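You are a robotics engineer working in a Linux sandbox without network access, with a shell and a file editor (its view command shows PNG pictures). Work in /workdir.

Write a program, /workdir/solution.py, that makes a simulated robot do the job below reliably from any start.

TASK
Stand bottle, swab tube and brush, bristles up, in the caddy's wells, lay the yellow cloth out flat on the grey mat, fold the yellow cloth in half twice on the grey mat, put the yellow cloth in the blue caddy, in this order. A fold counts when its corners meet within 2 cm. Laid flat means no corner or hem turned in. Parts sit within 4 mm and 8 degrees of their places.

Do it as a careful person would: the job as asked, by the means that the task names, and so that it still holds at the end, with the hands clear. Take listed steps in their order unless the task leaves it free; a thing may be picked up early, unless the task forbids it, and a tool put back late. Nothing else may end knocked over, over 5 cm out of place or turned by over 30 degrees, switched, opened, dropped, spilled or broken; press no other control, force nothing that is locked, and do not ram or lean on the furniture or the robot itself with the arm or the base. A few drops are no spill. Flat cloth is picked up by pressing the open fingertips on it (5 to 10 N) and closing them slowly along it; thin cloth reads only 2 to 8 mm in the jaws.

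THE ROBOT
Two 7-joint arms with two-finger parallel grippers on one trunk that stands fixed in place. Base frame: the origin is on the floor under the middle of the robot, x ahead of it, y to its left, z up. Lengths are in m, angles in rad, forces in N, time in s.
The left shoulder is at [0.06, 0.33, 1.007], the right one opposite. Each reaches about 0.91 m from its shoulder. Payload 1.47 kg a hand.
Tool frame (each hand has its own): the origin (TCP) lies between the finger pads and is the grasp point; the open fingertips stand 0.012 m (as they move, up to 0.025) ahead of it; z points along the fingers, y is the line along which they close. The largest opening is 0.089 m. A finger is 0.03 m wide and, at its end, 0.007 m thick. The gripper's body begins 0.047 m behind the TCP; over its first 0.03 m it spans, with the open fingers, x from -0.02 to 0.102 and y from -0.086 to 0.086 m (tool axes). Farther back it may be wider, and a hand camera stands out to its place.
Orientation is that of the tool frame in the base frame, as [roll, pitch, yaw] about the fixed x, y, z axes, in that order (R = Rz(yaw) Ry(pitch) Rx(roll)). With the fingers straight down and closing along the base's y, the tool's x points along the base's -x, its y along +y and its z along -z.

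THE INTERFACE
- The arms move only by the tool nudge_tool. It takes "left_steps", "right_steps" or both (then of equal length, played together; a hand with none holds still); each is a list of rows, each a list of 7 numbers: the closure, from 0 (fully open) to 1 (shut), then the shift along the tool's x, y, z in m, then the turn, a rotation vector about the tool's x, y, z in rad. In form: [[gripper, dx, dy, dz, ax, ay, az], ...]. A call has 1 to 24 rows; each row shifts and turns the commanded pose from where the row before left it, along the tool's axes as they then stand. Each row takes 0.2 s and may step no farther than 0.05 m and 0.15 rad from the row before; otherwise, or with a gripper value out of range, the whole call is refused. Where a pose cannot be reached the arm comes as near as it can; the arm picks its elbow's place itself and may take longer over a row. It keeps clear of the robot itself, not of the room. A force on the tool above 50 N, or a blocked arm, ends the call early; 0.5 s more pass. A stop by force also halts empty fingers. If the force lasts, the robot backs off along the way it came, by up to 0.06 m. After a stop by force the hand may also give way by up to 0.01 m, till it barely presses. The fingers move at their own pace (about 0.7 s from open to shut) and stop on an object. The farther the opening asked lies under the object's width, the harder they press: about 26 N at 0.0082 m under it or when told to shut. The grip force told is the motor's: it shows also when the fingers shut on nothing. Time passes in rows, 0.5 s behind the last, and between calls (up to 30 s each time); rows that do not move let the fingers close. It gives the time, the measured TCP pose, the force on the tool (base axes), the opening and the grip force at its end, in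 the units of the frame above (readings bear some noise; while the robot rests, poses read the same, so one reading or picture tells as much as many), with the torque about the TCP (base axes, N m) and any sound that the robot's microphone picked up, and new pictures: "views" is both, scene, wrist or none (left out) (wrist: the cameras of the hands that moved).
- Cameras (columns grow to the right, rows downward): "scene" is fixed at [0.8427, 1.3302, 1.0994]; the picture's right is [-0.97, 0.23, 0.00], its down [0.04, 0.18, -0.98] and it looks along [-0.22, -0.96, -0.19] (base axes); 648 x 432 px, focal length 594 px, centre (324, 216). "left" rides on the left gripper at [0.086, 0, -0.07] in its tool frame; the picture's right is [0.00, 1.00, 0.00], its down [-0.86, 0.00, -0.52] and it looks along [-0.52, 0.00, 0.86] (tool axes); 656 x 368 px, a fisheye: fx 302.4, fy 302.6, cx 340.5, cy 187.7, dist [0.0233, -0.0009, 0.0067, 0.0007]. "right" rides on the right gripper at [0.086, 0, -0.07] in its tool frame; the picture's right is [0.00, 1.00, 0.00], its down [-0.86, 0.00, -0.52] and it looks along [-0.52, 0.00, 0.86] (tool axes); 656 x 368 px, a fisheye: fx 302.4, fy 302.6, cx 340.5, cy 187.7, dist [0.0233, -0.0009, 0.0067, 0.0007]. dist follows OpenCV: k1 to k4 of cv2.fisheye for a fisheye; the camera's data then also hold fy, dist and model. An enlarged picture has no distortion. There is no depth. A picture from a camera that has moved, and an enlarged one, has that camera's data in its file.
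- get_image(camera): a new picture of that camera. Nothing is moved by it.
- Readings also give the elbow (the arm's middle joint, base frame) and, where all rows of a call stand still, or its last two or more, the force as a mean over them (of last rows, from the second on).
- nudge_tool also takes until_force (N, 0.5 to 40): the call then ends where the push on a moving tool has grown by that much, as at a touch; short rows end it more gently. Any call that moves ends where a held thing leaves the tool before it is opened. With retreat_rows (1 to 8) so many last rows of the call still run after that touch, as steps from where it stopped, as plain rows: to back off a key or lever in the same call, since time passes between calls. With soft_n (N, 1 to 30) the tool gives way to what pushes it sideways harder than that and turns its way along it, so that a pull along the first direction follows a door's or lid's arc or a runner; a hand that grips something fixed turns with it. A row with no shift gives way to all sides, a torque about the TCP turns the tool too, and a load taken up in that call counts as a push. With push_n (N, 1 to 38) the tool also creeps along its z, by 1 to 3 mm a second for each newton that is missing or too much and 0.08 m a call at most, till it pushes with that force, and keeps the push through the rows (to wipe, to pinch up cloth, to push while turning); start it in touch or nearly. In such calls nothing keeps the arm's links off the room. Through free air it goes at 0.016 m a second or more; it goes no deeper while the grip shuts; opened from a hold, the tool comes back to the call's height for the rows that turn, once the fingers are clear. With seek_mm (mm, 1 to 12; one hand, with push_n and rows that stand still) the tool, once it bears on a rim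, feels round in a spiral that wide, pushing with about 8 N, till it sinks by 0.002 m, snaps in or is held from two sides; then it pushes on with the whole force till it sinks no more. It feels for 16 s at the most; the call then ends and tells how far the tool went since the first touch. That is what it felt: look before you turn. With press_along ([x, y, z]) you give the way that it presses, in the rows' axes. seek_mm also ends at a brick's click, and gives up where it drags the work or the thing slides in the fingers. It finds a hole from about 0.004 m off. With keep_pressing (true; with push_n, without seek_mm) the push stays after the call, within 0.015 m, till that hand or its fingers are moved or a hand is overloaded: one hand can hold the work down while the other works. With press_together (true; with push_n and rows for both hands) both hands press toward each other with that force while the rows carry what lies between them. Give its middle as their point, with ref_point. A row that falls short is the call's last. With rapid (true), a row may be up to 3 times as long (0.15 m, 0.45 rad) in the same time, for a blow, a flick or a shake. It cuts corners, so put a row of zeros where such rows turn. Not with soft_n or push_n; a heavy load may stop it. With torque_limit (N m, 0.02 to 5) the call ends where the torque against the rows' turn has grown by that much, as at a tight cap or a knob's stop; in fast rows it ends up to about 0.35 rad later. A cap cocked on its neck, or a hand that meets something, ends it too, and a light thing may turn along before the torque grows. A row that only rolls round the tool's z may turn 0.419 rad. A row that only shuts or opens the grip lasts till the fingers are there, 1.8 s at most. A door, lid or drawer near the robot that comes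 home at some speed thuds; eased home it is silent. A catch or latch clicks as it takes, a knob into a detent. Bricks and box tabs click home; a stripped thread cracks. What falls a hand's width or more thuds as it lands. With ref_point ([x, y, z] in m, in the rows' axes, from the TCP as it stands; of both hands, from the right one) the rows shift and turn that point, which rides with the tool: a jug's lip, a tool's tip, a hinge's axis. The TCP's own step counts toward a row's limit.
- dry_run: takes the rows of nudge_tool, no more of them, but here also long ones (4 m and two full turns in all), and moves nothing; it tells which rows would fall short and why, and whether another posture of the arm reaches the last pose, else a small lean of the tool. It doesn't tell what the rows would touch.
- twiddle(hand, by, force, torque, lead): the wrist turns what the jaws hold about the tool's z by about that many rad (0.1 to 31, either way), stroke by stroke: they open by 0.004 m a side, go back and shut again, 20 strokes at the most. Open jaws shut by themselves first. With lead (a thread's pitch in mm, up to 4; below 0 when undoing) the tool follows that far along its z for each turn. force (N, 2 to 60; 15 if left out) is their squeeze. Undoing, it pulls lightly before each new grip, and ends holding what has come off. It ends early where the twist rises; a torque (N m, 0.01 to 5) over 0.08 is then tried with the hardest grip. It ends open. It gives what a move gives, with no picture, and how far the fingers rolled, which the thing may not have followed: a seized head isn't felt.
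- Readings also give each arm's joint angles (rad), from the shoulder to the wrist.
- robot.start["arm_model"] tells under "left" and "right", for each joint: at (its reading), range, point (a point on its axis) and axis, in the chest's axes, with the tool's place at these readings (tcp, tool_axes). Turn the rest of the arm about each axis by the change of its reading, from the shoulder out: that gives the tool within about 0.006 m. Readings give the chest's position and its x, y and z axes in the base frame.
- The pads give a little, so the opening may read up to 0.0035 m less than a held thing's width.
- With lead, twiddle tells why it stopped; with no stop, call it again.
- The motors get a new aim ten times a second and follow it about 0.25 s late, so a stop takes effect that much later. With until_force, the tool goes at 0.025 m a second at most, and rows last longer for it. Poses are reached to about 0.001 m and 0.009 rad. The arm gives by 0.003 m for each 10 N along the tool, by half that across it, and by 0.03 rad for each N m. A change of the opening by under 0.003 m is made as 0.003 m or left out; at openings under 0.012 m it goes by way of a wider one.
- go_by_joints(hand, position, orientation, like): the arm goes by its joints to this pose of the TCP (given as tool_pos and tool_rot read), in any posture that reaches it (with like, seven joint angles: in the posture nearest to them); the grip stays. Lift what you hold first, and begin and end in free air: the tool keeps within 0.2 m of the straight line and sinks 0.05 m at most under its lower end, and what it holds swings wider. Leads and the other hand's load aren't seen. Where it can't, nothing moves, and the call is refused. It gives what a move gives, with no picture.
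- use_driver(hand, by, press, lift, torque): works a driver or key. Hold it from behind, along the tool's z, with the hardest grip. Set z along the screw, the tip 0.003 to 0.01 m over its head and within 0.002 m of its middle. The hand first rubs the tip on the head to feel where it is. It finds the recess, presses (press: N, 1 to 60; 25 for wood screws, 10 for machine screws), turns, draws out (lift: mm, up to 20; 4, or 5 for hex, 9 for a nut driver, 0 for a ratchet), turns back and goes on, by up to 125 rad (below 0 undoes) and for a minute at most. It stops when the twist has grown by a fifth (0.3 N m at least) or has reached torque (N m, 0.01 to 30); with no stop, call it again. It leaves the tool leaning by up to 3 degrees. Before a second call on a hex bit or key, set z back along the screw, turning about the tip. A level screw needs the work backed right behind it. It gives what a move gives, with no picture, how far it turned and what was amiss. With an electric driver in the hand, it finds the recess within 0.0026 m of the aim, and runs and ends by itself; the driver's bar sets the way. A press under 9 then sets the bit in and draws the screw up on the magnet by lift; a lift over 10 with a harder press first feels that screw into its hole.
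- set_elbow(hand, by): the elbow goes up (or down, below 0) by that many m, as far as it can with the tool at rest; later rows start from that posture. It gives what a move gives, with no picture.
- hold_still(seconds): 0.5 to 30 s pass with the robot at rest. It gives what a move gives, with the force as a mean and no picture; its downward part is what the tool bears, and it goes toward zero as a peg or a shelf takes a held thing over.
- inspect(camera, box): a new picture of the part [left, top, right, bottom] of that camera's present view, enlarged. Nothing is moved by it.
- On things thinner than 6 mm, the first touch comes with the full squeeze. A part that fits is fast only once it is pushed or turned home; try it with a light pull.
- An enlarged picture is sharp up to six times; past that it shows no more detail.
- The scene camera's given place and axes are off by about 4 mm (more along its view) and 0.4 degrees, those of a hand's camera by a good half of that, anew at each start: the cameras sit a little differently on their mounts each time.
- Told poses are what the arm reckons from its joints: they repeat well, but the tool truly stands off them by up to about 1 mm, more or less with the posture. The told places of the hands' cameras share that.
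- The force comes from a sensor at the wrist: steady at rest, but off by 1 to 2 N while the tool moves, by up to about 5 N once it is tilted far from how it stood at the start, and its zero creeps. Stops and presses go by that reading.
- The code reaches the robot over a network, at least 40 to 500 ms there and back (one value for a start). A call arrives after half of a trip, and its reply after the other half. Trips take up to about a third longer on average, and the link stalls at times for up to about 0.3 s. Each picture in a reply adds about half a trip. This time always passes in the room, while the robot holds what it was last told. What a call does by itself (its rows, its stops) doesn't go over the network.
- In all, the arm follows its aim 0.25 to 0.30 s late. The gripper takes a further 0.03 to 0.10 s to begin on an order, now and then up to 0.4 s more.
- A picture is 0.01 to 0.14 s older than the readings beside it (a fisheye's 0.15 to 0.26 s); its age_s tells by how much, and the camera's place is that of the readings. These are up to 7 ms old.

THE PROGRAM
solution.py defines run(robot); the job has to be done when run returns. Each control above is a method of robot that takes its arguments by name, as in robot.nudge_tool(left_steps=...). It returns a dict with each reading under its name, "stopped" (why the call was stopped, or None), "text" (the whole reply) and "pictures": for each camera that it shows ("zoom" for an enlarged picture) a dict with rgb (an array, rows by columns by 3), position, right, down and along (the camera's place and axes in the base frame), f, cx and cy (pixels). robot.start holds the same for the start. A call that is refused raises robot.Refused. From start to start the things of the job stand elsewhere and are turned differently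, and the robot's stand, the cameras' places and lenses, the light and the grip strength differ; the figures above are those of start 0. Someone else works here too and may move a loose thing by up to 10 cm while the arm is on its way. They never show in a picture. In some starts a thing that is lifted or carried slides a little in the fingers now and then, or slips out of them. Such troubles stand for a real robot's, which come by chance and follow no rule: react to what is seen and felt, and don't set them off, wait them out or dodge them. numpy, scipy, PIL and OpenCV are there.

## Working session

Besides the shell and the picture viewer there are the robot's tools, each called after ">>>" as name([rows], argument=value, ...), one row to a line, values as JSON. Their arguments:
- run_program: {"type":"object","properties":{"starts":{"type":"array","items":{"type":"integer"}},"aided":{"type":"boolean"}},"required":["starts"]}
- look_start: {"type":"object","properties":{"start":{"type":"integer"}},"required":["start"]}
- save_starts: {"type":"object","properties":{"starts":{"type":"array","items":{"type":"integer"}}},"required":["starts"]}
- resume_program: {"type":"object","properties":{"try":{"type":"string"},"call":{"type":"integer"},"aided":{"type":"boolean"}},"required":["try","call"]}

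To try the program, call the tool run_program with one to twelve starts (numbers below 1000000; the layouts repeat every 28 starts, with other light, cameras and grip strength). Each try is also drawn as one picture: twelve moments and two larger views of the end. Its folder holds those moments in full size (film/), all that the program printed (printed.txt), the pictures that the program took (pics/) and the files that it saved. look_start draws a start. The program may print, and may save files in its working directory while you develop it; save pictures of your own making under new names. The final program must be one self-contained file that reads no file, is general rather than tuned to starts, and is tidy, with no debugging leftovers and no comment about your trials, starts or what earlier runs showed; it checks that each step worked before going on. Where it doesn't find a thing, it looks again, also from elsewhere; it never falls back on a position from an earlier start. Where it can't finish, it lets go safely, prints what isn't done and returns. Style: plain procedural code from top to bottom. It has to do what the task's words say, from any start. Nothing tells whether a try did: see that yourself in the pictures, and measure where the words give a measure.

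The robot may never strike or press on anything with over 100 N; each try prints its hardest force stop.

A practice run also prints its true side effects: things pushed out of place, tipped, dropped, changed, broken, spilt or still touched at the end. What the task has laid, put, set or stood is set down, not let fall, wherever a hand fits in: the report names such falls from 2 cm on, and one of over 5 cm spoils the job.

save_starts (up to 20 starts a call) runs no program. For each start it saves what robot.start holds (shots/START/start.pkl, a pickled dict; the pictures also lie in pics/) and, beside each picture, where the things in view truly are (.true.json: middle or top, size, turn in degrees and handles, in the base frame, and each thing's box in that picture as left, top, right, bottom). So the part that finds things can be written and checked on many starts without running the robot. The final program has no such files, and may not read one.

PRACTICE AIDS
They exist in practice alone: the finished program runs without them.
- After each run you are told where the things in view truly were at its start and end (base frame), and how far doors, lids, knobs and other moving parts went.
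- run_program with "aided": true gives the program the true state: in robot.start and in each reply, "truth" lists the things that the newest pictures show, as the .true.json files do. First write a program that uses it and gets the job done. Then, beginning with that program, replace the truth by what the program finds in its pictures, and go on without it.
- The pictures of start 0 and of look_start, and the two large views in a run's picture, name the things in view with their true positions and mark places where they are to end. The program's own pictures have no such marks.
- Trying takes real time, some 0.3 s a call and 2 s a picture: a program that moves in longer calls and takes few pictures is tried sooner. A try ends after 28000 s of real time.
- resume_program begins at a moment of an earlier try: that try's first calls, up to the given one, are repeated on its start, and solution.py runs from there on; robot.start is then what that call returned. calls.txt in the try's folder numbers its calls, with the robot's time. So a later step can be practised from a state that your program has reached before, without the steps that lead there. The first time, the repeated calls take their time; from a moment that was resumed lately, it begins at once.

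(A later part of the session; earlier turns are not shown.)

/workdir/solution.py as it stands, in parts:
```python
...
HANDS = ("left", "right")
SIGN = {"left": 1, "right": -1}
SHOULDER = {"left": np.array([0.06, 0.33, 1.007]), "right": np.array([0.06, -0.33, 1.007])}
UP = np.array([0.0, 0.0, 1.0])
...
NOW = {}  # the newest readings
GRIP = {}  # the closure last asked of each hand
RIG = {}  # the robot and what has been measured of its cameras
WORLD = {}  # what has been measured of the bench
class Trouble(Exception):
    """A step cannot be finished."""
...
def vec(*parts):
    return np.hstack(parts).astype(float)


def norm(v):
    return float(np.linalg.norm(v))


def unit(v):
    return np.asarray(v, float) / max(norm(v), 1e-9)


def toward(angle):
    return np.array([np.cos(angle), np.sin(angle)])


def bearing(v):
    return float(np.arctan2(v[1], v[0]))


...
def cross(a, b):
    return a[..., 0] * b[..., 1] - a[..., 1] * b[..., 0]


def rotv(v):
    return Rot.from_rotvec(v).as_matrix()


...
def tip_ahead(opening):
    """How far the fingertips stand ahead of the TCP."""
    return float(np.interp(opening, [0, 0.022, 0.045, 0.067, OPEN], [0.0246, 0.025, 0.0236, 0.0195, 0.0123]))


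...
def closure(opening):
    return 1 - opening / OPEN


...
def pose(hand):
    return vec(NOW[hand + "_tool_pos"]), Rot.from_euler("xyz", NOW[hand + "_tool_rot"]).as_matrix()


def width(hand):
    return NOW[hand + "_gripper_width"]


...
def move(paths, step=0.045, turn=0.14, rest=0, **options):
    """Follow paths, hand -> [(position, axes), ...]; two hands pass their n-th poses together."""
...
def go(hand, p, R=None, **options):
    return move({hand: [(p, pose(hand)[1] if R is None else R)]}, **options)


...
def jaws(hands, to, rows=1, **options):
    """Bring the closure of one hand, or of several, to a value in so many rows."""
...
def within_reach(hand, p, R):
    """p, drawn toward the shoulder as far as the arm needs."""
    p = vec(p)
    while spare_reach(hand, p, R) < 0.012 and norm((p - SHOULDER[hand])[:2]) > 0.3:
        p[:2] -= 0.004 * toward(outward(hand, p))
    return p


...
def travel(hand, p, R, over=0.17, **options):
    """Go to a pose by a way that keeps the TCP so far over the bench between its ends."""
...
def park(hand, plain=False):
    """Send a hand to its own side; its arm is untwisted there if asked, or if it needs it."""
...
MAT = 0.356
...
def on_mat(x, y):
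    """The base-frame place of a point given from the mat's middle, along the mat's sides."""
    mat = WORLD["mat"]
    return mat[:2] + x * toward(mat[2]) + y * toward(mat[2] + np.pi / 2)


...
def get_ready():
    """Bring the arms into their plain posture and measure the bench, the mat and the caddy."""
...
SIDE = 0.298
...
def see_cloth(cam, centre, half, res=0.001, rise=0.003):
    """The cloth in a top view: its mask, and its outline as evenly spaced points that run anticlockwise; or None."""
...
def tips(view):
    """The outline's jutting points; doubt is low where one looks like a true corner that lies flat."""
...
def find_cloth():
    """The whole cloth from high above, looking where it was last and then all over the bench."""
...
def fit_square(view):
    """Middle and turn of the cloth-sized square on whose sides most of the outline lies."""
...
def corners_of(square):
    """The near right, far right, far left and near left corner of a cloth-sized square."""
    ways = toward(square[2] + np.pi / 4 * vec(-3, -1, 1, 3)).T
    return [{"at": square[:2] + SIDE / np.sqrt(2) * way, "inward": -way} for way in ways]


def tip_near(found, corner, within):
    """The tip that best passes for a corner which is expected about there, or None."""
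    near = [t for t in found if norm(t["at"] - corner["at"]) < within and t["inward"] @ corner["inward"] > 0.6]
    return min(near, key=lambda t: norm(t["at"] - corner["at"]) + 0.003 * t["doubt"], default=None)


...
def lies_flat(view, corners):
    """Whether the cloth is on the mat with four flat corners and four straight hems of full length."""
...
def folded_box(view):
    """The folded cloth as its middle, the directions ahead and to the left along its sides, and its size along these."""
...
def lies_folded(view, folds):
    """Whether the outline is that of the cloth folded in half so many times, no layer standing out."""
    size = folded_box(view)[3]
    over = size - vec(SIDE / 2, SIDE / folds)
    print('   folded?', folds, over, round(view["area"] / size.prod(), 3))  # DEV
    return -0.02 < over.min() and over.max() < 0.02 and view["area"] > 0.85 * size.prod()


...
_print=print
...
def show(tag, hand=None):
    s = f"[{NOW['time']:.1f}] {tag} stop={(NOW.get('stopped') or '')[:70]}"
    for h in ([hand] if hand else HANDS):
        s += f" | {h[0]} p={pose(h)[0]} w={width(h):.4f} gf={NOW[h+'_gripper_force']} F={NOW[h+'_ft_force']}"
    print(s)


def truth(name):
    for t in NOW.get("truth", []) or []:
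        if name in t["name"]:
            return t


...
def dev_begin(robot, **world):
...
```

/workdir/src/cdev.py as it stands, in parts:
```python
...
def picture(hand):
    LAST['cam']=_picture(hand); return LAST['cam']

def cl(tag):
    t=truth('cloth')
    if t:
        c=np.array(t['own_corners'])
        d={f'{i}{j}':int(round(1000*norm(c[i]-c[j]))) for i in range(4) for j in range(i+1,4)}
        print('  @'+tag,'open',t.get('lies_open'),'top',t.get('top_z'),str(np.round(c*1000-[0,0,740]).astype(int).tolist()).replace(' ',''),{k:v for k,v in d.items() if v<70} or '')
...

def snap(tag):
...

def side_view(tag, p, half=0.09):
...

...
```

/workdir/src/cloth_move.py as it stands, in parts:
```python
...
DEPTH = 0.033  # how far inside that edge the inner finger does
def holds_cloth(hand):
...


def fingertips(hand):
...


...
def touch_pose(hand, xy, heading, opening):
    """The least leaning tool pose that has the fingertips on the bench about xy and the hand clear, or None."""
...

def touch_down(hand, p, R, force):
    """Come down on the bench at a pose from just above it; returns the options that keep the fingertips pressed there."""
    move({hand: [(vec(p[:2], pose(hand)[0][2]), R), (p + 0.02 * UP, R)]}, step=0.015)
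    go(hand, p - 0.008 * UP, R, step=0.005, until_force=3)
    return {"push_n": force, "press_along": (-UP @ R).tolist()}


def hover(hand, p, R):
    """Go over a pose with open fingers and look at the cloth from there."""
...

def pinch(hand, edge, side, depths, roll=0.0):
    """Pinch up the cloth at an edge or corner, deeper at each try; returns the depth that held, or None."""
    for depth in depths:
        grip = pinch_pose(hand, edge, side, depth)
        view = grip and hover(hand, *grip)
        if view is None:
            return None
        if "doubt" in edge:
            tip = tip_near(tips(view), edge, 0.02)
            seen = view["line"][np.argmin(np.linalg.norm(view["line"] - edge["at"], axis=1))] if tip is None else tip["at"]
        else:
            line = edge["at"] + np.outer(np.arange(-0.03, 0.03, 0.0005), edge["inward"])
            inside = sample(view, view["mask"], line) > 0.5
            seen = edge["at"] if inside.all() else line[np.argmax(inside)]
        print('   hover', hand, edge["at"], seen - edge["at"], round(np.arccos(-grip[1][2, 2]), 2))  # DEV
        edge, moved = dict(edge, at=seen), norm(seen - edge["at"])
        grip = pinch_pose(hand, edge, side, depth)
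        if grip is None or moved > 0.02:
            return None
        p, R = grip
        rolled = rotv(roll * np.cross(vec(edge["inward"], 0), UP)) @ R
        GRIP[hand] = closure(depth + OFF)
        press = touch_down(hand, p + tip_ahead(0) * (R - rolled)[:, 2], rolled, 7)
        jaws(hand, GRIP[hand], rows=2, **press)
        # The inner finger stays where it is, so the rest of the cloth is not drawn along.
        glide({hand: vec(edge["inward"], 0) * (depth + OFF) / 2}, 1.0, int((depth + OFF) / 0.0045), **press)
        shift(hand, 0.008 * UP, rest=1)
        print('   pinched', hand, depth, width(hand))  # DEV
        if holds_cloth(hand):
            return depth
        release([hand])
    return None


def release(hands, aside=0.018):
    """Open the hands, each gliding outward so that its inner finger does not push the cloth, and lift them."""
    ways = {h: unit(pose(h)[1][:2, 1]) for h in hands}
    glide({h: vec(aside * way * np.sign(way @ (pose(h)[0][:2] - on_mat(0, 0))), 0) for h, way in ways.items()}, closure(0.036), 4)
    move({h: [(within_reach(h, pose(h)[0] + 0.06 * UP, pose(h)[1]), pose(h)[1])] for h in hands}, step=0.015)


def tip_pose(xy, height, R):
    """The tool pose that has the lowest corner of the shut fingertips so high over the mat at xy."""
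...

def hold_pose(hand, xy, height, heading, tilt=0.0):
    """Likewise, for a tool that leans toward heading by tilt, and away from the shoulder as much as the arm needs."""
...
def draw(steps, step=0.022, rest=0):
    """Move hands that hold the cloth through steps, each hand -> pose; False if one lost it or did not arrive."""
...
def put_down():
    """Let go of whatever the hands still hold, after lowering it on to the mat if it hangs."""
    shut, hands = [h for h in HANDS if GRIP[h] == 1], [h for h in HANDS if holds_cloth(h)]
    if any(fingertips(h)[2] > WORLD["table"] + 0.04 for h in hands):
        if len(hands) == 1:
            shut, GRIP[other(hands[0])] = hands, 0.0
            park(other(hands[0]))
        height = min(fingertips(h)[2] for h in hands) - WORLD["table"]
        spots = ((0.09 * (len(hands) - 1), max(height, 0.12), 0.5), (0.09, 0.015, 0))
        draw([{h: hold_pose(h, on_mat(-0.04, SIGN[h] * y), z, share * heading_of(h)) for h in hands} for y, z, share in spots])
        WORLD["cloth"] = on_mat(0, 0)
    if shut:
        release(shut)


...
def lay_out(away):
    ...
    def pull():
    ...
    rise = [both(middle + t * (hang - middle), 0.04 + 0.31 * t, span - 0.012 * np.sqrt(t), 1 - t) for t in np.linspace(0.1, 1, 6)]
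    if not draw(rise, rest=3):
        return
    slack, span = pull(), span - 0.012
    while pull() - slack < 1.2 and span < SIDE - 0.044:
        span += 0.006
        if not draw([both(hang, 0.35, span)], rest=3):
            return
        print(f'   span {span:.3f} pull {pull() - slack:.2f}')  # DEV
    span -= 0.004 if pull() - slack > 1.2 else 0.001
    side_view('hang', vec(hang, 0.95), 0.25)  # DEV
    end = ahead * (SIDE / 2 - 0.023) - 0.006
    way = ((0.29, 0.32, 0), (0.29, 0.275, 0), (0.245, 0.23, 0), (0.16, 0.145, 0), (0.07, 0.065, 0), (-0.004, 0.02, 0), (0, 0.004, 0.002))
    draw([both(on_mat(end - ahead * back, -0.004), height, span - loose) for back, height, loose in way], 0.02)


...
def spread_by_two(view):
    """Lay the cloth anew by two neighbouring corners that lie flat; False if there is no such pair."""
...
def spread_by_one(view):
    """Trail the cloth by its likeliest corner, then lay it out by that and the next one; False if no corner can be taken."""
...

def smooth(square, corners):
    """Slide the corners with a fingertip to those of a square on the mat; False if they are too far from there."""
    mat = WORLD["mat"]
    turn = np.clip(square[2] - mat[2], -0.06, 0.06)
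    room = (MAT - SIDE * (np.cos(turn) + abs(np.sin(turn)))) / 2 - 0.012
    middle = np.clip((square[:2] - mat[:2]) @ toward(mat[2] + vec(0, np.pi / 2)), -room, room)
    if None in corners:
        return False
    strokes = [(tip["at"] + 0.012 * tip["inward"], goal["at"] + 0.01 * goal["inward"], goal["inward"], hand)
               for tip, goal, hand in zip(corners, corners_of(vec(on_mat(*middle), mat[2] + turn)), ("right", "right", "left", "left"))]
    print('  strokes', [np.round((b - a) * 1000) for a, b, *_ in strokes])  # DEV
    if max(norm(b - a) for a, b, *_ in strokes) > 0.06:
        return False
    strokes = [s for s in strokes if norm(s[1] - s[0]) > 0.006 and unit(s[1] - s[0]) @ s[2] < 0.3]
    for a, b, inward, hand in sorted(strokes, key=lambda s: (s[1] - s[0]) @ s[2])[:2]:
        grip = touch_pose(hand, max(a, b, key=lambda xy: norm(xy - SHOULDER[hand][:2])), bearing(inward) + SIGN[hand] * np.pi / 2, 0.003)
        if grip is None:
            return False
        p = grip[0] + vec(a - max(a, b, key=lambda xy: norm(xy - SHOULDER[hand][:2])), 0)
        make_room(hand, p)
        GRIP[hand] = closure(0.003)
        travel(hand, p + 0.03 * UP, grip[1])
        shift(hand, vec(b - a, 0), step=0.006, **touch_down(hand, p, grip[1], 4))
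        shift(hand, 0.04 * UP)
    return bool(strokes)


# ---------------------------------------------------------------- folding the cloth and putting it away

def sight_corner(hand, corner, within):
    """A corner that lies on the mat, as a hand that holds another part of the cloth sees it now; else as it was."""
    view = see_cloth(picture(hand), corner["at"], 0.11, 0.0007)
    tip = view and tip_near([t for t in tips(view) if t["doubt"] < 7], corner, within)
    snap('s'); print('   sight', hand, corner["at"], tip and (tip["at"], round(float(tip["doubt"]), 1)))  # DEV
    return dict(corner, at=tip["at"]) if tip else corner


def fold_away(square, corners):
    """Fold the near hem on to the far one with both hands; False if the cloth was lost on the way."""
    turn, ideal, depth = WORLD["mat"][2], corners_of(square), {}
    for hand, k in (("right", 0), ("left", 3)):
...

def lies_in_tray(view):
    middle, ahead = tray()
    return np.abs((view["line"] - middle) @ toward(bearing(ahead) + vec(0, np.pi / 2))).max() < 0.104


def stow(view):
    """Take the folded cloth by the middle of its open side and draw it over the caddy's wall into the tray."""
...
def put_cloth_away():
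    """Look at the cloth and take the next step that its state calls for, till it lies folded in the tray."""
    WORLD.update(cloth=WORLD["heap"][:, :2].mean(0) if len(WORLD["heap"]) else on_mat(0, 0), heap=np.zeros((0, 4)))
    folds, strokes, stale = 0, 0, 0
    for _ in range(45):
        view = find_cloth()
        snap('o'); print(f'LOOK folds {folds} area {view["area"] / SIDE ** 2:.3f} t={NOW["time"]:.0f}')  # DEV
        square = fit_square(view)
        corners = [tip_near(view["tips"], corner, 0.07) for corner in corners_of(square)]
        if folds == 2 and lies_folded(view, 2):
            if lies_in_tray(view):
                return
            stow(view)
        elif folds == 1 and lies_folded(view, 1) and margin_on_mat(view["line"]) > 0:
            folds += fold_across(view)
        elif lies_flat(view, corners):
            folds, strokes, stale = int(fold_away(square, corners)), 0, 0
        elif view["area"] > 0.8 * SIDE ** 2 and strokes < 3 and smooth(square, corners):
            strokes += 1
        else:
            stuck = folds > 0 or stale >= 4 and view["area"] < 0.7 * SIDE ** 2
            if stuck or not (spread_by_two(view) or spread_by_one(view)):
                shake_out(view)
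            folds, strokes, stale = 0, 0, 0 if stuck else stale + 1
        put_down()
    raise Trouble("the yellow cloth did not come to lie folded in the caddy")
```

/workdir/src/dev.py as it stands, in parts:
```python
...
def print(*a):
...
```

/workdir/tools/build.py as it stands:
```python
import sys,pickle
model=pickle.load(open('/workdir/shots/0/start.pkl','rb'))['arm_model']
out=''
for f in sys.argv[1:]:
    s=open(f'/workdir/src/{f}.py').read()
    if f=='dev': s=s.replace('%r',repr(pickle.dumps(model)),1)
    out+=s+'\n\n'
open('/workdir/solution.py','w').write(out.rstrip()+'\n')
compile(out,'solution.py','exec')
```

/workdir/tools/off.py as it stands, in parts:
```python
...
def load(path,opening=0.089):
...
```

View /workdir/out/t.jpg

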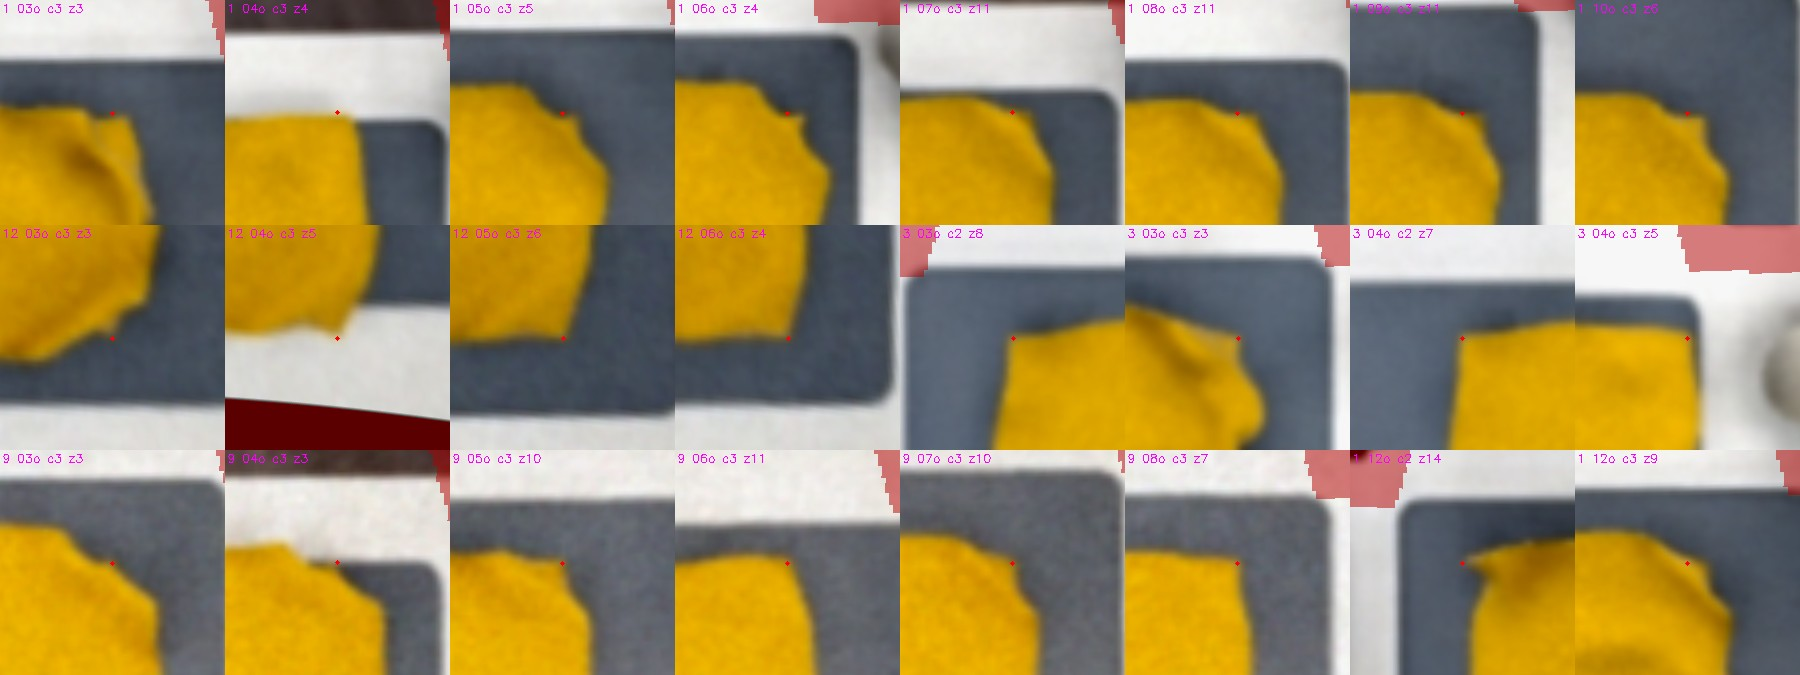

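```bash
cd /workdir; ls shots | tr '\n' ' '; python3 - <<'EOF'
import json,glob
for s in range(28):
    fs=glob.glob(f'/workdir/shots/{s}/pics/*scene*.true.json')
    if not fs: continue
    T=json.load(open(fs[0])); T=T if isinstance(T,list) else T.get('things',T)
    d={t['name']:t for t in T}
    my=d['grey mat']['top'][1]
    print(s,my,[(k.split()[-1],v['centre'][0],round(v['centre'][1]-my,3)) for k,v in d.items() if k.split()[-1] in('bottle','tube','brush')], d['yellow cloth']['centre'][:2])
EOF
```

```text
0 1 10 11 12 13 14 15 16 17 18 19 2 20 21 22 23 24 25 26 27 28 29 3 30 31 4 5 6 7 8 9 0 0.08 [('bottle', 0.562, 0.238), ('tube', 0.628, 0.435), ('brush', 0.564, 0.352)] [0.785, 0.421]
1 0.13 [('bottle', 0.534, 0.205), ('tube', 0.517, 0.485), ('brush', 0.568, 0.367)] [0.766, 0.458]
2 0.08 [('bottle', 0.576, 0.251), ('tube', 0.517, 0.153), ('brush', 0.563, 0.386)] [0.773, 0.434]
3 0.08 [('bottle', 0.563, 0.224), ('tube', 0.536, 0.301), ('brush', 0.551, 0.403)] [0.779, 0.399]
4 0.08 [('bottle', 0.729, 0.424), ('tube', 0.619, 0.412), ('brush', 0.56, 0.383)] [0.768, 0.396]
5 0.08 [('bottle', 0.588, 0.239), ('tube', 0.53, 0.287), ('brush', 0.529, 0.399)] [0.767, 0.403]
6 0.08 [('bottle', 0.6, 0.241), ('tube', 0.674, 0.425), ('brush', 0.53, 0.404)] [0.791, 0.406]
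7 0.08 [('bottle', 0.537, 0.223), ('tube', 0.56, 0.313), ('brush', 0.549, 0.422)] [0.773, 0.41]
8 0.13 [('bottle', 0.679, 0.453), ('tube', 0.56, 0.2), ('brush', 0.547, 0.359)] [0.743, 0.467]
9 0.13 [('bottle', 0.569, 0.261), ('tube', 0.647, 0.442), ('brush', 0.547, 0.432)] [0.757, 0.437]
10 0.08 [('bottle', 0.585, 0.246), ('tube', 0.52, 0.245), ('brush', 0.531, 0.386)] [0.758, 0.416]
11 0.08 [('bottle', 0.548, 0.232), ('tube', 0.701, 0.494), ('brush', 0.544, 0.393)] [0.774, 0.381]
12 0.08 [('bottle', 0.53, 0.237), ('tube', 0.594, 0.476), ('brush', 0.556, 0.373)] [0.773, 0.393]
13 0.08 [('bottle', 0.569, 0.268), ('tube', 0.678, 0.462), ('brush', 0.57, 0.438)] [0.772, 0.382]
14 0.08 [('bottle', 0.519, 0.239), ('tube', 0.658, 0.487), ('brush', 0.543, 0.378)] [0.798, 0.386]
15 0.08 [('bottle', 0.559, 0.235), ('tube', 0.637, 0.464), ('brush', 0.547, 0.361)] [0.788, 0.373]
16 0.13 [('bottle', 0.545, 0.206), ('tube', 0.537, 0.277), ('brush', 0.556, 0.411)] [0.804, 0.421]
17 0.08 [('bottle', 0.534, 0.242), ('tube', 0.685, 0.435), ('brush', 0.545, 0.422)] [0.791, 0.38]
18 0.08 [('bottle', 0.556, 0.217), ('tube', 0.547, 0.289), ('brush', 0.661, 0.456)] [0.791, 0.41]
19 0.08 [('bottle', 0.567, 0.239), ('tube', 0.614, 0.44), ('brush', 0.562, 0.421)] [0.752, 0.379]
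20 0.08 [('bottle', 0.569, 0.23), ('tube', 0.545, 0.304), ('brush', 0.545, 0.403)] [0.749, 0.373]
21 0.08 [('bottle', 0.544, 0.223), ('tube', 0.524, 0.324), ('brush', 0.562, 0.434)] [0.754, 0.369]
22 0.08 [('bottle', 0.509, 0.232), ('tube', 0.691, 0.444), ('brush', 0.538, 0.383)] [0.779, 0.403]
23 0.08 [('bottle', 0.543, 0.222), ('tube', 0.636, 0.495), ('brush', 0.567, 0.404)] [0.769, 0.402]
24 0.08 [('bottle', 0.565, 0.234), ('tube', 0.511, 0.132), ('brush', 0.533, 0.39)] [0.753, 0.368]
25 0.08 [('bottle', 0.532, 0.2), ('tube', 0.58, 0.264), ('brush', 0.567, 0.387)] [0.749, 0.443]
26 0.08 [('bottle', 0.568, 0.233), ('tube', 0.747, 0.428), ('brush', 0.543, 0.349)] [0.723, 0.397]
27 0.13 [('bottle', 0.534, 0.237), ('tube', 0.728, 0.445), ('brush', 0.532, 0.351)] [0.762, 0.438]
```

```bash
cd /workdir; python3 - <<'EOF'
s=open('src/cloth_move.py').read()
a=s.index('def smooth(square, corners):'); b=s.index('def lies_in_tray(view):')
new='''def smooth(square, corners):
    """Press on the tips at both ends of a hem and slide them to the corners of a square on the mat; False if they are too far off."""
    if None in corners:
        return False
    mat = WORLD["mat"]
    turn = np.clip(square[2] - mat[2], -0.05, 0.05)
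    room = (MAT - SIDE * (np.cos(turn) + abs(np.sin(turn)))) / 2 - 0.012
    middle = np.clip((square[:2] - mat[:2]) @ toward(mat[2] + vec(0, np.pi / 2)), -room, room)
    goals = corners_of(vec(on_mat(*middle), mat[2] + turn))
    moves = [goal["at"] - tip["at"] for tip, goal in zip(corners, goals)]
    print('  strokes', [np.round(m * 1000) for m in moves])  # DEV
    hem = min(({"right": 0, "left": 3}, {"right": 1, "left": 2}), key=lambda hem: sum(moves[k] @ goals[k]["inward"] - norm(moves[k]) / 2 for k in hem.values()))
    grips = {}
    for hand, k in hem.items():
        ends = [c[k]["at"] + 0.002 * goals[k]["inward"] for c in (corners, goals)]
        far = max(ends, key=lambda xy: norm(xy - SHOULDER[hand][:2]))
        grip = touch_pose(hand, far, bearing(goals[k]["inward"]) + SIGN[hand] * np.pi / 2, 0.003)
        if grip is None or norm(moves[k]) > 0.06:
            return False
        grips[hand] = (grip[0] + vec(ends[0] - far, 0), grip[1])
    for hand, (p, R) in grips.items():
        GRIP[hand] = closure(0.003)
        travel(hand, p + 0.03 * UP, R)
        touch_down(hand, p, R)
    move({h: [(pose(h)[0] + vec(moves[k], 0), pose(h)[1])] for h, k in hem.items()}, step=0.005, push_n=4)
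    lift(HANDS)
    return True


# ---------------------------------------------------------------- folding the cloth and putting it away

def fold_lengthwise(square):
    """Pinch up the cloth's middle line with both hands, let the halves hang together and lay them down; False if it was lost."""
    opening, turn, ahead = 0.04, square[2], toward(WORLD["mat"][2])
    hems = {h: square[:2] + SIGN[h] * SIDE / 2 * toward(turn + np.pi / 2) for h in ("right", "left")}
    grips = {h: touch_pose(h, hems[h] + 0.02 * unit(square[:2] - hems[h]), turn - SIGN[h] * np.pi / 2, opening) for h in hems}
    for hand, grip in grips.items():
        view = grip and hover(hand, *grip)
        if view is None or np.linalg.norm(view["line"] - hems[hand], axis=1).min() > 0.012:
            return False
    for hand, (p, R) in grips.items():
        GRIP[hand] = closure(opening)
        touch_down(hand, p, R)
    jaws(HANDS, closure(opening), rows=2, push_n=7)
    jaws(HANDS, 1.0, rows=9, push_n=7)
    show('ridge')  # DEV
    middle = (fingertips("left") + fingertips("right"))[:2] / 2
    half, drop = norm(fingertips("left") - fingertips("right")) / 2 - 0.001, (SIDE - opening) / 2

    def both(xy, height, turn=WORLD["mat"][2], roll=0.0):
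        spots = {h: xy + SIGN[h] * half * toward(turn + np.pi / 2) for h in HANDS}
        rolled = rotv(roll * np.cross(vec(ahead, 0), UP))
        return {h: tip_pose(xy, height, rolled @ hold_pose(h, xy, height, turn - SIGN[h] * np.pi / 2)[1]) for h, xy in spots.items()}

    end = on_mat(-0.135 + opening / 2, 0)
    way = ((drop + 0.01, drop + 0.025, 0), (drop + 0.01, drop, 0), (0.09, 0.085, 0.1), (0.04, 0.04, 0.2), (0, 0.012, 0.3))
    if not (draw([both(middle, 0.012, turn)]) and draw([both(middle, 0.08, turn), both(middle, drop + 0.025)])
            and draw([both(end + back * ahead, height, roll=roll) for back, height, roll in way])):
        return False
    release(HANDS, 0.012)
    WORLD["cloth"] = end + 0.06 * ahead
    return True


def sight_corner(hand, corner, within):
    """A corner that lies on the mat, as a hand that holds another part of the cloth sees it now; else as it was."""
    view = see_cloth(picture(hand), corner["at"], 0.11, 0.0007)
    tip = view and tip_near([t for t in tips(view) if t["doubt"] < 7], corner, within)
    snap('s'); print('   sight', hand, corner["at"], tip and (tip["at"], round(float(tip["doubt"]), 1)))  # DEV
    return dict(corner, at=tip["at"]) if tip else corner


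def pat(hand, xy, way):
    """Press a curled edge flat at xy, coming down on it aslant along way."""
    grip = touch_pose(hand, xy, bearing(way) + np.pi / 2, 0.003)
    if grip is not None:
        p, R = grip
        GRIP[hand] = closure(0.003)
        travel(hand, p + vec(-0.03 * way, 0.04), R, over=0.06)
        move({hand: [(p + vec(-0.01 * way, 0.022), R), (p + 0.012 * UP, R)]}, step=0.01)
        go(hand, p - 0.004 * UP, R, step=0.004, until_force=3)
        lift([hand])


def fold_across(view):
    """Fold the left end of the once folded cloth on to its right end; False if the cloth was lost on the way."""
    middle, ahead, left, size = folded_box(view)
    ends = [{"at": middle + size[0] / 2 * ahead + side * size[1] / 2 * left, "inward": unit(-ahead - side * left)} for side in (1, -1)]
    first, last = (tip_near(view["tips"], end, 0.02) or end for end in ends)
    park("right")
    depth = pinch("left", {"at": first["at"] - VAR['d'] * ahead, "inward": -left}, 1, (DEPTH, DEPTH, 0.04), least=0.0038)
    if depth is None:
        return False
    start = fingertips("left")[:2]
    for angles in (np.linspace(0.2, 2.2, 8), np.linspace(2.45, np.pi - VAR['end'], 3)):
        goal = last["at"] - VAR['d'] * ahead + (depth + 0.01) * left
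        arc = [(start + goal + (start - goal) * np.cos(t) * (1 - 0.08 * np.sin(t))) / 2 for t in angles]
        if not draw([{"left": hold_pose("left", xy, 0.013 + 0.105 * np.sin(t), bearing(ahead))} for xy, t in zip(arc, angles)], 0.02, rest=2):
            return False
        if angles[-1] < 3:
            last = sight_corner("left", last, 0.03)
    release(["left"])
    hand_view('folded', 'left'); cl('folded')  # DEV
    pat("left", last["at"] - 0.018 * ahead + 0.012 * left, -left)
    hand_view('patted', 'left'); cl('patted')  # DEV
    WORLD["cloth"] = middle - SIDE / 4 * left
    return True


'''
s=s[:a]+new+s[b:]
s=s.replace('''def touch_down(hand, p, R, force):
    """Come down on the bench at a pose from just above it; returns the options that keep the fingertips pressed there."""''','''def touch_down(hand, p, R):
    """Come down from just above a pose till the fingertips bear on the bench."""''')
s=s.replace('''    return {"push_n": force, "press_along": (-UP @ R).tolist()}
''','''

def lift(hands):
    move({h: [(within_reach(h, pose(h)[0] + 0.06 * UP, pose(h)[1]), pose(h)[1])] for h in hands}, step=0.015)
''')
s=s.replace('''        press = touch_down(hand, p + tip_ahead(0) * (R - rolled)[:, 2], rolled, 7)
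''','''        touch_down(hand, p + tip_ahead(0) * (R - rolled)[:, 2], rolled)
        press = {"push_n": 7, "press_along": (-UP @ rolled).tolist()}
''')
s=s.replace('''closure(0.036), 4)
    move({h: [(within_reach(h, pose(h)[0] + 0.06 * UP, pose(h)[1]), pose(h)[1])] for h in hands}, step=0.015)''','''closure(0.036), 4)
    lift(hands)''')
s=s.replace('depths, roll=0.0):','depths, least=0.0, roll=0.0):').replace('''        if holds_cloth(hand):
            return depth''','''        if holds_cloth(hand) and width(hand) > least:
            return depth''')
s=s.replace("round(np.arccos(-grip[1][2, 2]), 2)","round(np.arccos(min(1,-grip[1][2, 2])), 2)")
s=s.replace("(-0.004, 0.02, 0), (0, 0.004, 0.002))","(-0.004, max(0.02, VAR['h']), 0), (0, VAR['h'], 0.002))")
s=s.replace("    side_view('hang', vec(hang, 0.95), 0.25)  # DEV\n","")
s=s.replace("        print(f'   span {span:.3f} pull {pull() - slack:.2f}')  # DEV\n","")
s=s.replace("    span -= 0.004 if","    print(f'   span {span:.3f} pull {pull() - slack:.2f}')  # DEV\n    span -= 0.004 if")
s=s.replace("int(fold_away(square, corners))","int(fold_lengthwise(square))")
s=s.replace("any(fingertips(h)[2] > WORLD[\"table\"] + 0.04","any(fingertips(h)[2] > WORLD[\"table\"] + 0.045")
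open('src/cloth_move.py','w').write(s)
EOF
cat >> src/cdev.py <<'EOF'

def hand_view(tag,hand):
    im=picture(hand)['rgb']; RIG['n']=RIG.get('n',0)+1
    im=cv2.resize(np.ascontiguousarray(im[100:340,160:520,::-1]),(480,320)); cv2.putText(im,tag+' '+hand,(3,14),0,0.5,(255,0,255),1)
    cv2.imwrite(f"sv_{RIG['n']:02d}.png",im)

VAR={}
def start_number():
    T={0:(785,421),1:(766,458),2:(773,434),3:(779,399),4:(768,396),5:(767,403),6:(791,406),7:(773,410),8:(743,467),9:(757,437),10:(758,416),11:(774,381),12:(773,393),13:(772,382),14:(798,386),15:(788,373),16:(804,421),17:(791,380),18:(791,410),19:(752,379),20:(749,373),21:(754,369),22:(779,403),23:(769,402),24:(753,368),25:(749,443),26:(723,397),27:(762,438)}
    c=np.array(truth('cloth')['centre'][:2])*1000
    return min(T,key=lambda k:norm(c-T[k]))
EOF
cat > src/c11.py <<'EOF'
def state():
    view = find_cloth(); snap('o'); square = fit_square(view)
    return view, square, [tip_near(view["tips"], corner, 0.07) for corner in corners_of(square)]

def run(robot):
    dev_begin(robot, done=[], things={}, heap=np.zeros((0,4)))
    S=[0,4,5,6,9,11,13,14,17,19,26,27]; k=S.index(start_number()) if start_number() in S else 0
    VAR.update(h=(0.004,0.018,0.03)[k%3], d=(0.074,0.1)[k//3%2], end=(0.1,0.0)[k//6]); print(VAR)
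    t0=_tm.time()
    get_ready(); WORLD.update(things={}, cloth=WORLD["heap"][:, :2].mean(0), heap=np.zeros((0,4))); print('ready',_tm.time()-t0, NOW['time'])
    try:
        view,square,corners=state(); spread_by_one(view); put_down()
        view,square,corners=state()
        if view['area']<0.85*SIDE**2 or None in corners:
            spread_by_two(view) or spread_by_one(view); put_down(); view,square,corners=state()
        for _ in range(2):
            if lies_flat(view,corners) or not smooth(square,corners): break
            view,square,corners=state()
        lies_flat(view,corners)
        if view['area']<0.9*SIDE**2 or not fold_lengthwise(square): raise Trouble('fold 1')
        view,square,corners=state()
        if not lies_folded(view,1) or not fold_across(view): raise Trouble('fold 2')
        view,square,corners=state()
        if not lies_folded(view,2): raise Trouble('no packet')
        stow(view); put_down(); hand_view('stowed','right')
        view,square,corners=state(); lies_folded(view,2)
    except Trouble as e:
        _print('TROUBLE',e)
    print('real',_tm.time()-t0)
EOF
python3 tools/build.py base bench items cloth_see cloth_move dev cdev c11; python3 -m pyflakes solution.py | head
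```

```text
python3.13: No module named pyflakes
```

>>> run_program(starts=[0,4,5,6,9,11,13,14,17,19,26,27], aided=true)

```text
start 0: the program ran to its end; ended at 290 s after 138 calls; force stops 0; side effects: none; picture: runs/044_start0/film.png
truly, at the start (base frame, m): flux cleaner bottle middle [0.562, 0.318, 0.79], turned -102.0 degrees; swab tube middle [0.628, 0.515, 0.784], turned -175.0 degrees; flux brush middle [0.564, 0.432, 0.747], turned 179.0 degrees; yellow cloth middle [0.785, 0.421, 0.758], its own corners [[0.817, 0.442, 0.745], [0.848, 0.362, 0.761], [0.834, 0.355, 0.769], [0.673, 0.517, 0.741]], 29% lying open; grey mat top [0.71, 0.08, 0.742], turned -90.0 degrees; blue caddy top [0.647, -0.24, 0.744], turned -90.0 degrees
truly, at the end (base frame, m): flux cleaner bottle middle [0.562, 0.318, 0.79], turned -102.0 degrees; swab tube middle [0.628, 0.515, 0.784], turned -175.0 degrees; flux brush middle [0.564, 0.432, 0.747], turned 179.0 degrees; yellow cloth middle [0.653, -0.213, 0.753], its own corners [[0.705, -0.312, 0.745], [0.716, -0.293, 0.747], [0.76, -0.12, 0.771], [0.691, -0.292, 0.748]], 35% lying open; grey mat top [0.71, 0.08, 0.742], turned -90.0 degrees; blue caddy top [0.647, -0.24, 0.744], turned -90.0 degrees; blue caddy middle [0.675, -0.24, 0.76], turned -90.0 degrees

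start 4: the program ran to its end; ended at 232 s after 119 calls; force stops 0; side effects: none; picture: runs/044_start4/film.png
truly, at the start (base frame, m): flux cleaner bottle middle [0.729, 0.504, 0.79], turned -151.0 degrees; swab tube middle [0.619, 0.492, 0.784], turned -99.0 degrees; flux brush middle [0.56, 0.463, 0.747], turned -179.0 degrees; yellow cloth middle [0.768, 0.396, 0.759], its own corners [[0.775, 0.434, 0.741], [0.858, 0.356, 0.741], [0.829, 0.346, 0.753], [0.631, 0.418, 0.741]], 32% lying open; grey mat top [0.71, 0.08, 0.742], turned -90.0 degrees; blue caddy top [0.647, -0.24, 0.744], turned -90.0 degrees; blue caddy middle [0.675, -0.24, 0.76], turned -90.0 degrees
truly, at the end (base frame, m): flux cleaner bottle middle [0.729, 0.504, 0.79], turned -151.0 degrees; swab tube middle [0.619, 0.492, 0.784], turned -99.0 degrees; flux brush middle [0.56, 0.463, 0.747], turned -179.0 degrees; yellow cloth middle [0.659, 0.082, 0.746], its own corners [[0.719, 0.232, 0.743], [0.73, -0.06, 0.746], [0.724, -0.066, 0.747], [0.714, 0.225, 0.744]], 48% lying open; grey mat top [0.71, 0.08, 0.742], turned -90.0 degrees; blue caddy top [0.647, -0.24, 0.744], turned -90.0 degrees; blue caddy middle [0.675, -0.24, 0.76], turned -90.0 degrees
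TROUBLE fold 2

start 5: the program ran to its end; ended at 209 s after 95 calls; force stops 0; side effects: none; picture: runs/044_start5/film.png
truly, at the start (base frame, m): flux cleaner bottle middle [0.588, 0.319, 0.79], turned -92.0 degrees; swab tube middle [0.53, 0.367, 0.784], turned 91.0 degrees; flux brush middle [0.529, 0.479, 0.747], turned 174.0 degrees; yellow cloth middle [0.767, 0.403, 0.759], its own corners [[0.784, 0.443, 0.741], [0.841, 0.381, 0.757], [0.837, 0.345, 0.767], [0.653, 0.42, 0.741]], 29% lying open; grey mat top [0.71, 0.08, 0.742], turned -90.0 degrees; blue caddy top [0.647, -0.24, 0.744], turned -90.0 degrees; blue caddy middle [0.675, -0.24, 0.76], turned -90.0 degrees
truly, at the end (base frame, m): flux cleaner bottle middle [0.588, 0.319, 0.79], turned -92.0 degrees; swab tube middle [0.53, 0.367, 0.784], turned 91.0 degrees; flux brush middle [0.529, 0.479, 0.747], turned 174.0 degrees; yellow cloth middle [0.767, 0.041, 0.746], its own corners [[0.711, -0.118, 0.741], [0.587, 0.103, 0.749], [0.851, 0.22, 0.744], [0.785, -0.039, 0.743]], 77% lying open; grey mat top [0.71, 0.08, 0.742], turned -90.0 degrees; blue caddy top [0.647, -0.24, 0.744], turned -90.0 degrees
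TROUBLE fold 1

start 6: the program ran to its end; ended at 346 s after 158 calls; force stops 0; side effects: none; picture: runs/044_start6/film.png
truly, at the start (base frame, m): flux cleaner bottle middle [0.6, 0.321, 0.79], turned -101.0 degrees; swab tube middle [0.674, 0.505, 0.784], turned -75.0 degrees; flux brush middle [0.53, 0.484, 0.747], turned -177.0 degrees; yellow cloth middle [0.791, 0.406, 0.759], its own corners [[0.809, 0.438, 0.741], [0.877, 0.341, 0.745], [0.849, 0.335, 0.763], [0.659, 0.466, 0.741]], 32% lying open; grey mat top [0.71, 0.08, 0.742], turned -90.0 degrees; blue caddy top [0.647, -0.24, 0.744], turned -90.0 degrees; blue caddy middle [0.675, -0.24, 0.76], turned -90.0 degrees
truly, at the end (base frame, m): flux cleaner bottle middle [0.6, 0.321, 0.79], turned -101.0 degrees; swab tube middle [0.927, 0.651, 0.753], turned 42.0 degrees; flux brush middle [0.53, 0.484, 0.747], turned -177.0 degrees; yellow cloth middle [0.641, -0.24, 0.75], its own corners [[0.69, -0.23, 0.757], [0.713, -0.32, 0.755], [0.71, -0.321, 0.746], [0.631, -0.18, 0.768]], 25% lying open; grey mat top [0.71, 0.08, 0.742], turned -90.0 degrees; blue caddy top [0.647, -0.24, 0.744], turned -90.0 degrees; blue caddy middle [0.675, -0.24, 0.76], turned -90.0 degrees

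start 9: the program ran to its end; ended at 277 s after 128 calls; force stops 0; side effects: none; picture: runs/044_start9/film.png
truly, at the start (base frame, m): flux cleaner bottle middle [0.569, 0.391, 0.79], turned -27.0 degrees; swab tube middle [0.647, 0.572, 0.784], turned 139.0 degrees; flux brush middle [0.547, 0.562, 0.747], turned 166.0 degrees; yellow cloth middle [0.757, 0.437, 0.757], its own corners [[0.787, 0.457, 0.741], [0.84, 0.391, 0.741], [0.821, 0.367, 0.744], [0.612, 0.475, 0.741]], 32% lying open; grey mat top [0.71, 0.13, 0.742], turned -90.0 degrees; blue caddy top [0.647, -0.19, 0.744], turned -90.0 degrees
truly, at the end (base frame, m): flux cleaner bottle middle [0.569, 0.391, 0.79], turned -27.0 degrees; swab tube middle [0.647, 0.572, 0.784], turned 139.0 degrees; flux brush middle [0.547, 0.562, 0.747], turned 166.0 degrees; yellow cloth middle [0.656, -0.164, 0.754], its own corners [[0.693, -0.273, 0.746], [0.709, -0.25, 0.745], [0.765, -0.063, 0.761], [0.7, -0.265, 0.745]], 34% lying open; grey mat top [0.71, 0.13, 0.742], turned -90.0 degrees; blue caddy top [0.647, -0.19, 0.744], turned -90.0 degrees; blue caddy middle [0.675, -0.19, 0.76], turned -90.0 degrees

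start 11: the program ran to its end; ended at 161 s after 70 calls; force stops 0; side effects: none; picture: runs/044_start11/film.png
truly, at the start (base frame, m): flux cleaner bottle middle [0.548, 0.312, 0.79], turned 16.0 degrees; swab tube middle [0.701, 0.574, 0.784], turned -40.0 degrees; flux brush middle [0.544, 0.473, 0.747], turned 171.0 degrees; yellow cloth middle [0.774, 0.381, 0.759], its own corners [[0.803, 0.418, 0.741], [0.856, 0.328, 0.741], [0.83, 0.313, 0.746], [0.647, 0.42, 0.741]], 29% lying open; grey mat top [0.71, 0.08, 0.742], turned -90.0 degrees; blue caddy top [0.647, -0.24, 0.744], turned -90.0 degrees; blue caddy middle [0.675, -0.24, 0.76], turned -90.0 degrees
truly, at the end (base frame, m): flux cleaner bottle middle [0.548, 0.312, 0.79], turned 16.0 degrees; swab tube middle [0.701, 0.574, 0.784], turned -40.0 degrees; flux brush middle [0.544, 0.473, 0.747], turned 171.0 degrees; yellow cloth middle [0.622, 0.073, 0.749], its own corners [[0.679, -0.106, 0.744], [0.668, -0.031, 0.743], [0.612, 0.164, 0.743], [0.751, 0.177, 0.743]], 58% lying open; grey mat top [0.71, 0.08, 0.742], turned -90.0 degrees; blue caddy top [0.647, -0.24, 0.744], turned -90.0 degrees
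TROUBLE fold 1

start 13: the program ran to its end; ended at 339 s after 166 calls; force stops 0; side effects: none; picture: runs/044_start13/film.png
truly, at the start (base frame, m): flux cleaner bottle middle [0.569, 0.348, 0.79], turned -158.0 degrees; swab tube middle [0.678, 0.542, 0.784], turned 126.0 degrees; flux brush middle [0.57, 0.518, 0.747], turned -179.0 degrees; yellow cloth middle [0.772, 0.382, 0.758], its own corners [[0.809, 0.399, 0.741], [0.841, 0.312, 0.741], [0.821, 0.309, 0.755], [0.645, 0.448, 0.741]], 31% lying open; grey mat top [0.71, 0.08, 0.742], turned -90.0 degrees; blue caddy top [0.647, -0.24, 0.744], turned -90.0 degrees
truly, at the end (base frame, m): flux cleaner bottle middle [0.569, 0.348, 0.79], turned -158.0 degrees; swab tube middle [0.678, 0.542, 0.784], turned 126.0 degrees; flux brush middle [0.57, 0.518, 0.747], turned -179.0 degrees; yellow cloth middle [0.646, -0.233, 0.748], its own corners [[0.713, -0.3, 0.746], [0.711, -0.296, 0.745], [0.708, -0.314, 0.751], [0.711, -0.312, 0.746]], 27% lying open; grey mat top [0.71, 0.08, 0.742], turned -90.0 degrees; blue caddy top [0.647, -0.24, 0.744], turned -90.0 degrees; blue caddy middle [0.675, -0.24, 0.76], turned -90.0 degrees

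start 14: the program ran to its end; ended at 267 s after 118 calls; force stops 0; side effects: none; picture: runs/044_start14/film.png
truly, at the start (base frame, m): flux cleaner bottle middle [0.519, 0.319, 0.79], turned 158.0 degrees; swab tube middle [0.658, 0.567, 0.784], turned -93.0 degrees; flux brush middle [0.543, 0.458, 0.747], turned -168.0 degrees; yellow cloth middle [0.798, 0.386, 0.759], its own corners [[0.826, 0.408, 0.741], [0.85, 0.289, 0.741], [0.862, 0.322, 0.741], [0.657, 0.437, 0.741]], 33% lying open; grey mat top [0.71, 0.08, 0.742], turned -90.0 degrees; blue caddy top [0.647, -0.24, 0.744], turned -90.0 degrees
truly, at the end (base frame, m): flux cleaner bottle middle [0.519, 0.319, 0.79], turned 158.0 degrees; swab tube middle [0.658, 0.567, 0.784], turned -93.0 degrees; flux brush middle [0.543, 0.458, 0.747], turned -168.0 degrees; yellow cloth middle [0.661, 0.08, 0.746], its own corners [[0.718, 0.23, 0.743], [0.731, -0.063, 0.748], [0.726, -0.067, 0.746], [0.703, 0.221, 0.743]], 49% lying open; grey mat top [0.71, 0.08, 0.742], turned -90.0 degrees; blue caddy top [0.647, -0.24, 0.744], turned -90.0 degrees; blue caddy middle [0.675, -0.24, 0.76], turned -90.0 degrees
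TROUBLE fold 2

start 17: the program ran to its end; ended at 362 s after 184 calls; force stops 0; side effects: none; picture: runs/044_start17/film.png
truly, at the start (base frame, m): flux cleaner bottle middle [0.534, 0.322, 0.79], turned -93.0 degrees; swab tube middle [0.685, 0.515, 0.784], turned 132.0 degrees; flux brush middle [0.545, 0.502, 0.747], turned -174.0 degrees; yellow cloth middle [0.791, 0.38, 0.758], its own corners [[0.821, 0.419, 0.741], [0.863, 0.35, 0.759], [0.851, 0.314, 0.761], [0.666, 0.437, 0.741]], 30% lying open; grey mat top [0.71, 0.08, 0.742], turned -90.0 degrees; blue caddy top [0.647, -0.24, 0.744], turned -90.0 degrees
truly, at the end (base frame, m): flux cleaner bottle middle [0.534, 0.322, 0.79], turned -93.0 degrees; swab tube middle [0.685, 0.515, 0.784], turned 132.0 degrees; flux brush middle [0.545, 0.502, 0.747], turned -174.0 degrees; yellow cloth middle [0.65, -0.246, 0.75], its own corners [[0.697, -0.338, 0.756], [0.694, -0.329, 0.748], [0.701, -0.32, 0.75], [0.64, -0.241, 0.757]], 25% lying open; grey mat top [0.71, 0.08, 0.742], turned -90.0 degrees; blue caddy top [0.647, -0.24, 0.744], turned -90.0 degrees; blue caddy middle [0.675, -0.24, 0.76], turned -90.0 degrees

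start 19: the program ran to its end; ended at 327 s after 167 calls; force stops 0; side effects: none; picture: runs/044_start19/film.png
truly, at the start (base frame, m): flux cleaner bottle middle [0.567, 0.319, 0.79], turned -39.0 degrees; swab tube middle [0.614, 0.52, 0.784], turned -151.0 degrees; flux brush middle [0.562, 0.501, 0.747], turned 175.0 degrees; yellow cloth middle [0.752, 0.379, 0.758], its own corners [[0.773, 0.412, 0.741], [0.834, 0.347, 0.742], [0.796, 0.315, 0.759], [0.623, 0.445, 0.741]], 31% lying open; grey mat top [0.71, 0.08, 0.742], turned -90.0 degrees; blue caddy top [0.647, -0.24, 0.744], turned -90.0 degrees; blue caddy middle [0.675, -0.24, 0.76], turned -90.0 degrees
truly, at the end (base frame, m): flux cleaner bottle middle [0.567, 0.319, 0.79], turned -39.0 degrees; swab tube middle [0.614, 0.52, 0.784], turned -151.0 degrees; flux brush middle [0.562, 0.501, 0.747], turned 175.0 degrees; yellow cloth middle [0.642, -0.22, 0.75], its own corners [[0.696, -0.316, 0.753], [0.708, -0.3, 0.751], [0.712, -0.296, 0.75], [0.62, -0.162, 0.777]], 27% lying open; grey mat top [0.71, 0.08, 0.742], turned -90.0 degrees; blue caddy top [0.647, -0.24, 0.744], turned -90.0 degrees; blue caddy middle [0.675, -0.24, 0.76], turned -90.0 degrees

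start 26: the program ran to its end; ended at 198 s after 90 calls; force stops 0; side effects: none; picture: runs/044_start26/film.png
truly, at the start (base frame, m): flux cleaner bottle middle [0.568, 0.313, 0.79], turned 82.0 degrees; swab tube middle [0.747, 0.508, 0.784], turned -48.0 degrees; flux brush middle [0.543, 0.429, 0.747], turned -174.0 degrees; yellow cloth middle [0.723, 0.397, 0.756], its own corners [[0.773, 0.429, 0.741], [0.76, 0.319, 0.748], [0.754, 0.293, 0.741], [0.608, 0.445, 0.741]], 36% lying open; grey mat top [0.71, 0.08, 0.742], turned -90.0 degrees; blue caddy top [0.647, -0.24, 0.744], turned -90.0 degrees
truly, at the end (base frame, m): flux cleaner bottle middle [0.568, 0.313, 0.79], turned 82.0 degrees; swab tube middle [0.747, 0.508, 0.784], turned -48.0 degrees; flux brush middle [0.543, 0.429, 0.747], turned -174.0 degrees; yellow cloth middle [0.764, 0.047, 0.747], its own corners [[0.723, -0.128, 0.741], [0.598, 0.116, 0.759], [0.85, 0.232, 0.743], [0.773, -0.019, 0.758]], 76% lying open; grey mat top [0.71, 0.08, 0.742], turned -90.0 degrees; blue caddy top [0.647, -0.24, 0.744], turned -90.0 degrees
TROUBLE fold 1

start 27: the program ran to its end; ended at 210 s after 87 calls; force stops 0; side effects: none; picture: runs/044_start27/film.png
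truly, at the start (base frame, m): flux cleaner bottle middle [0.534, 0.367, 0.79], turned -95.0 degrees; swab tube middle [0.728, 0.575, 0.784], turned 118.0 degrees; flux brush middle [0.532, 0.481, 0.747], turned -180.0 degrees; yellow cloth middle [0.762, 0.438, 0.76], its own corners [[0.78, 0.469, 0.741], [0.833, 0.387, 0.741], [0.82, 0.386, 0.777], [0.636, 0.482, 0.741]], 26% lying open; grey mat top [0.71, 0.13, 0.742], turned -90.0 degrees; blue caddy top [0.647, -0.19, 0.744], turned -90.0 degrees; blue caddy middle [0.675, -0.19, 0.76], turned -90.0 degrees
truly, at the end (base frame, m): flux cleaner bottle middle [0.534, 0.367, 0.79], turned -95.0 degrees; swab tube middle [0.728, 0.575, 0.784], turned 118.0 degrees; flux brush middle [0.532, 0.481, 0.747], turned -180.0 degrees; yellow cloth middle [0.717, 0.164, 0.75], its own corners [[0.751, -0.034, 0.75], [0.674, 0.174, 0.75], [0.742, 0.361, 0.744], [0.683, 0.159, 0.743]], 47% lying open; grey mat top [0.71, 0.13, 0.742], turned -90.0 degrees; blue caddy top [0.647, -0.19, 0.744], turned -90.0 degrees
TROUBLE fold 1
```

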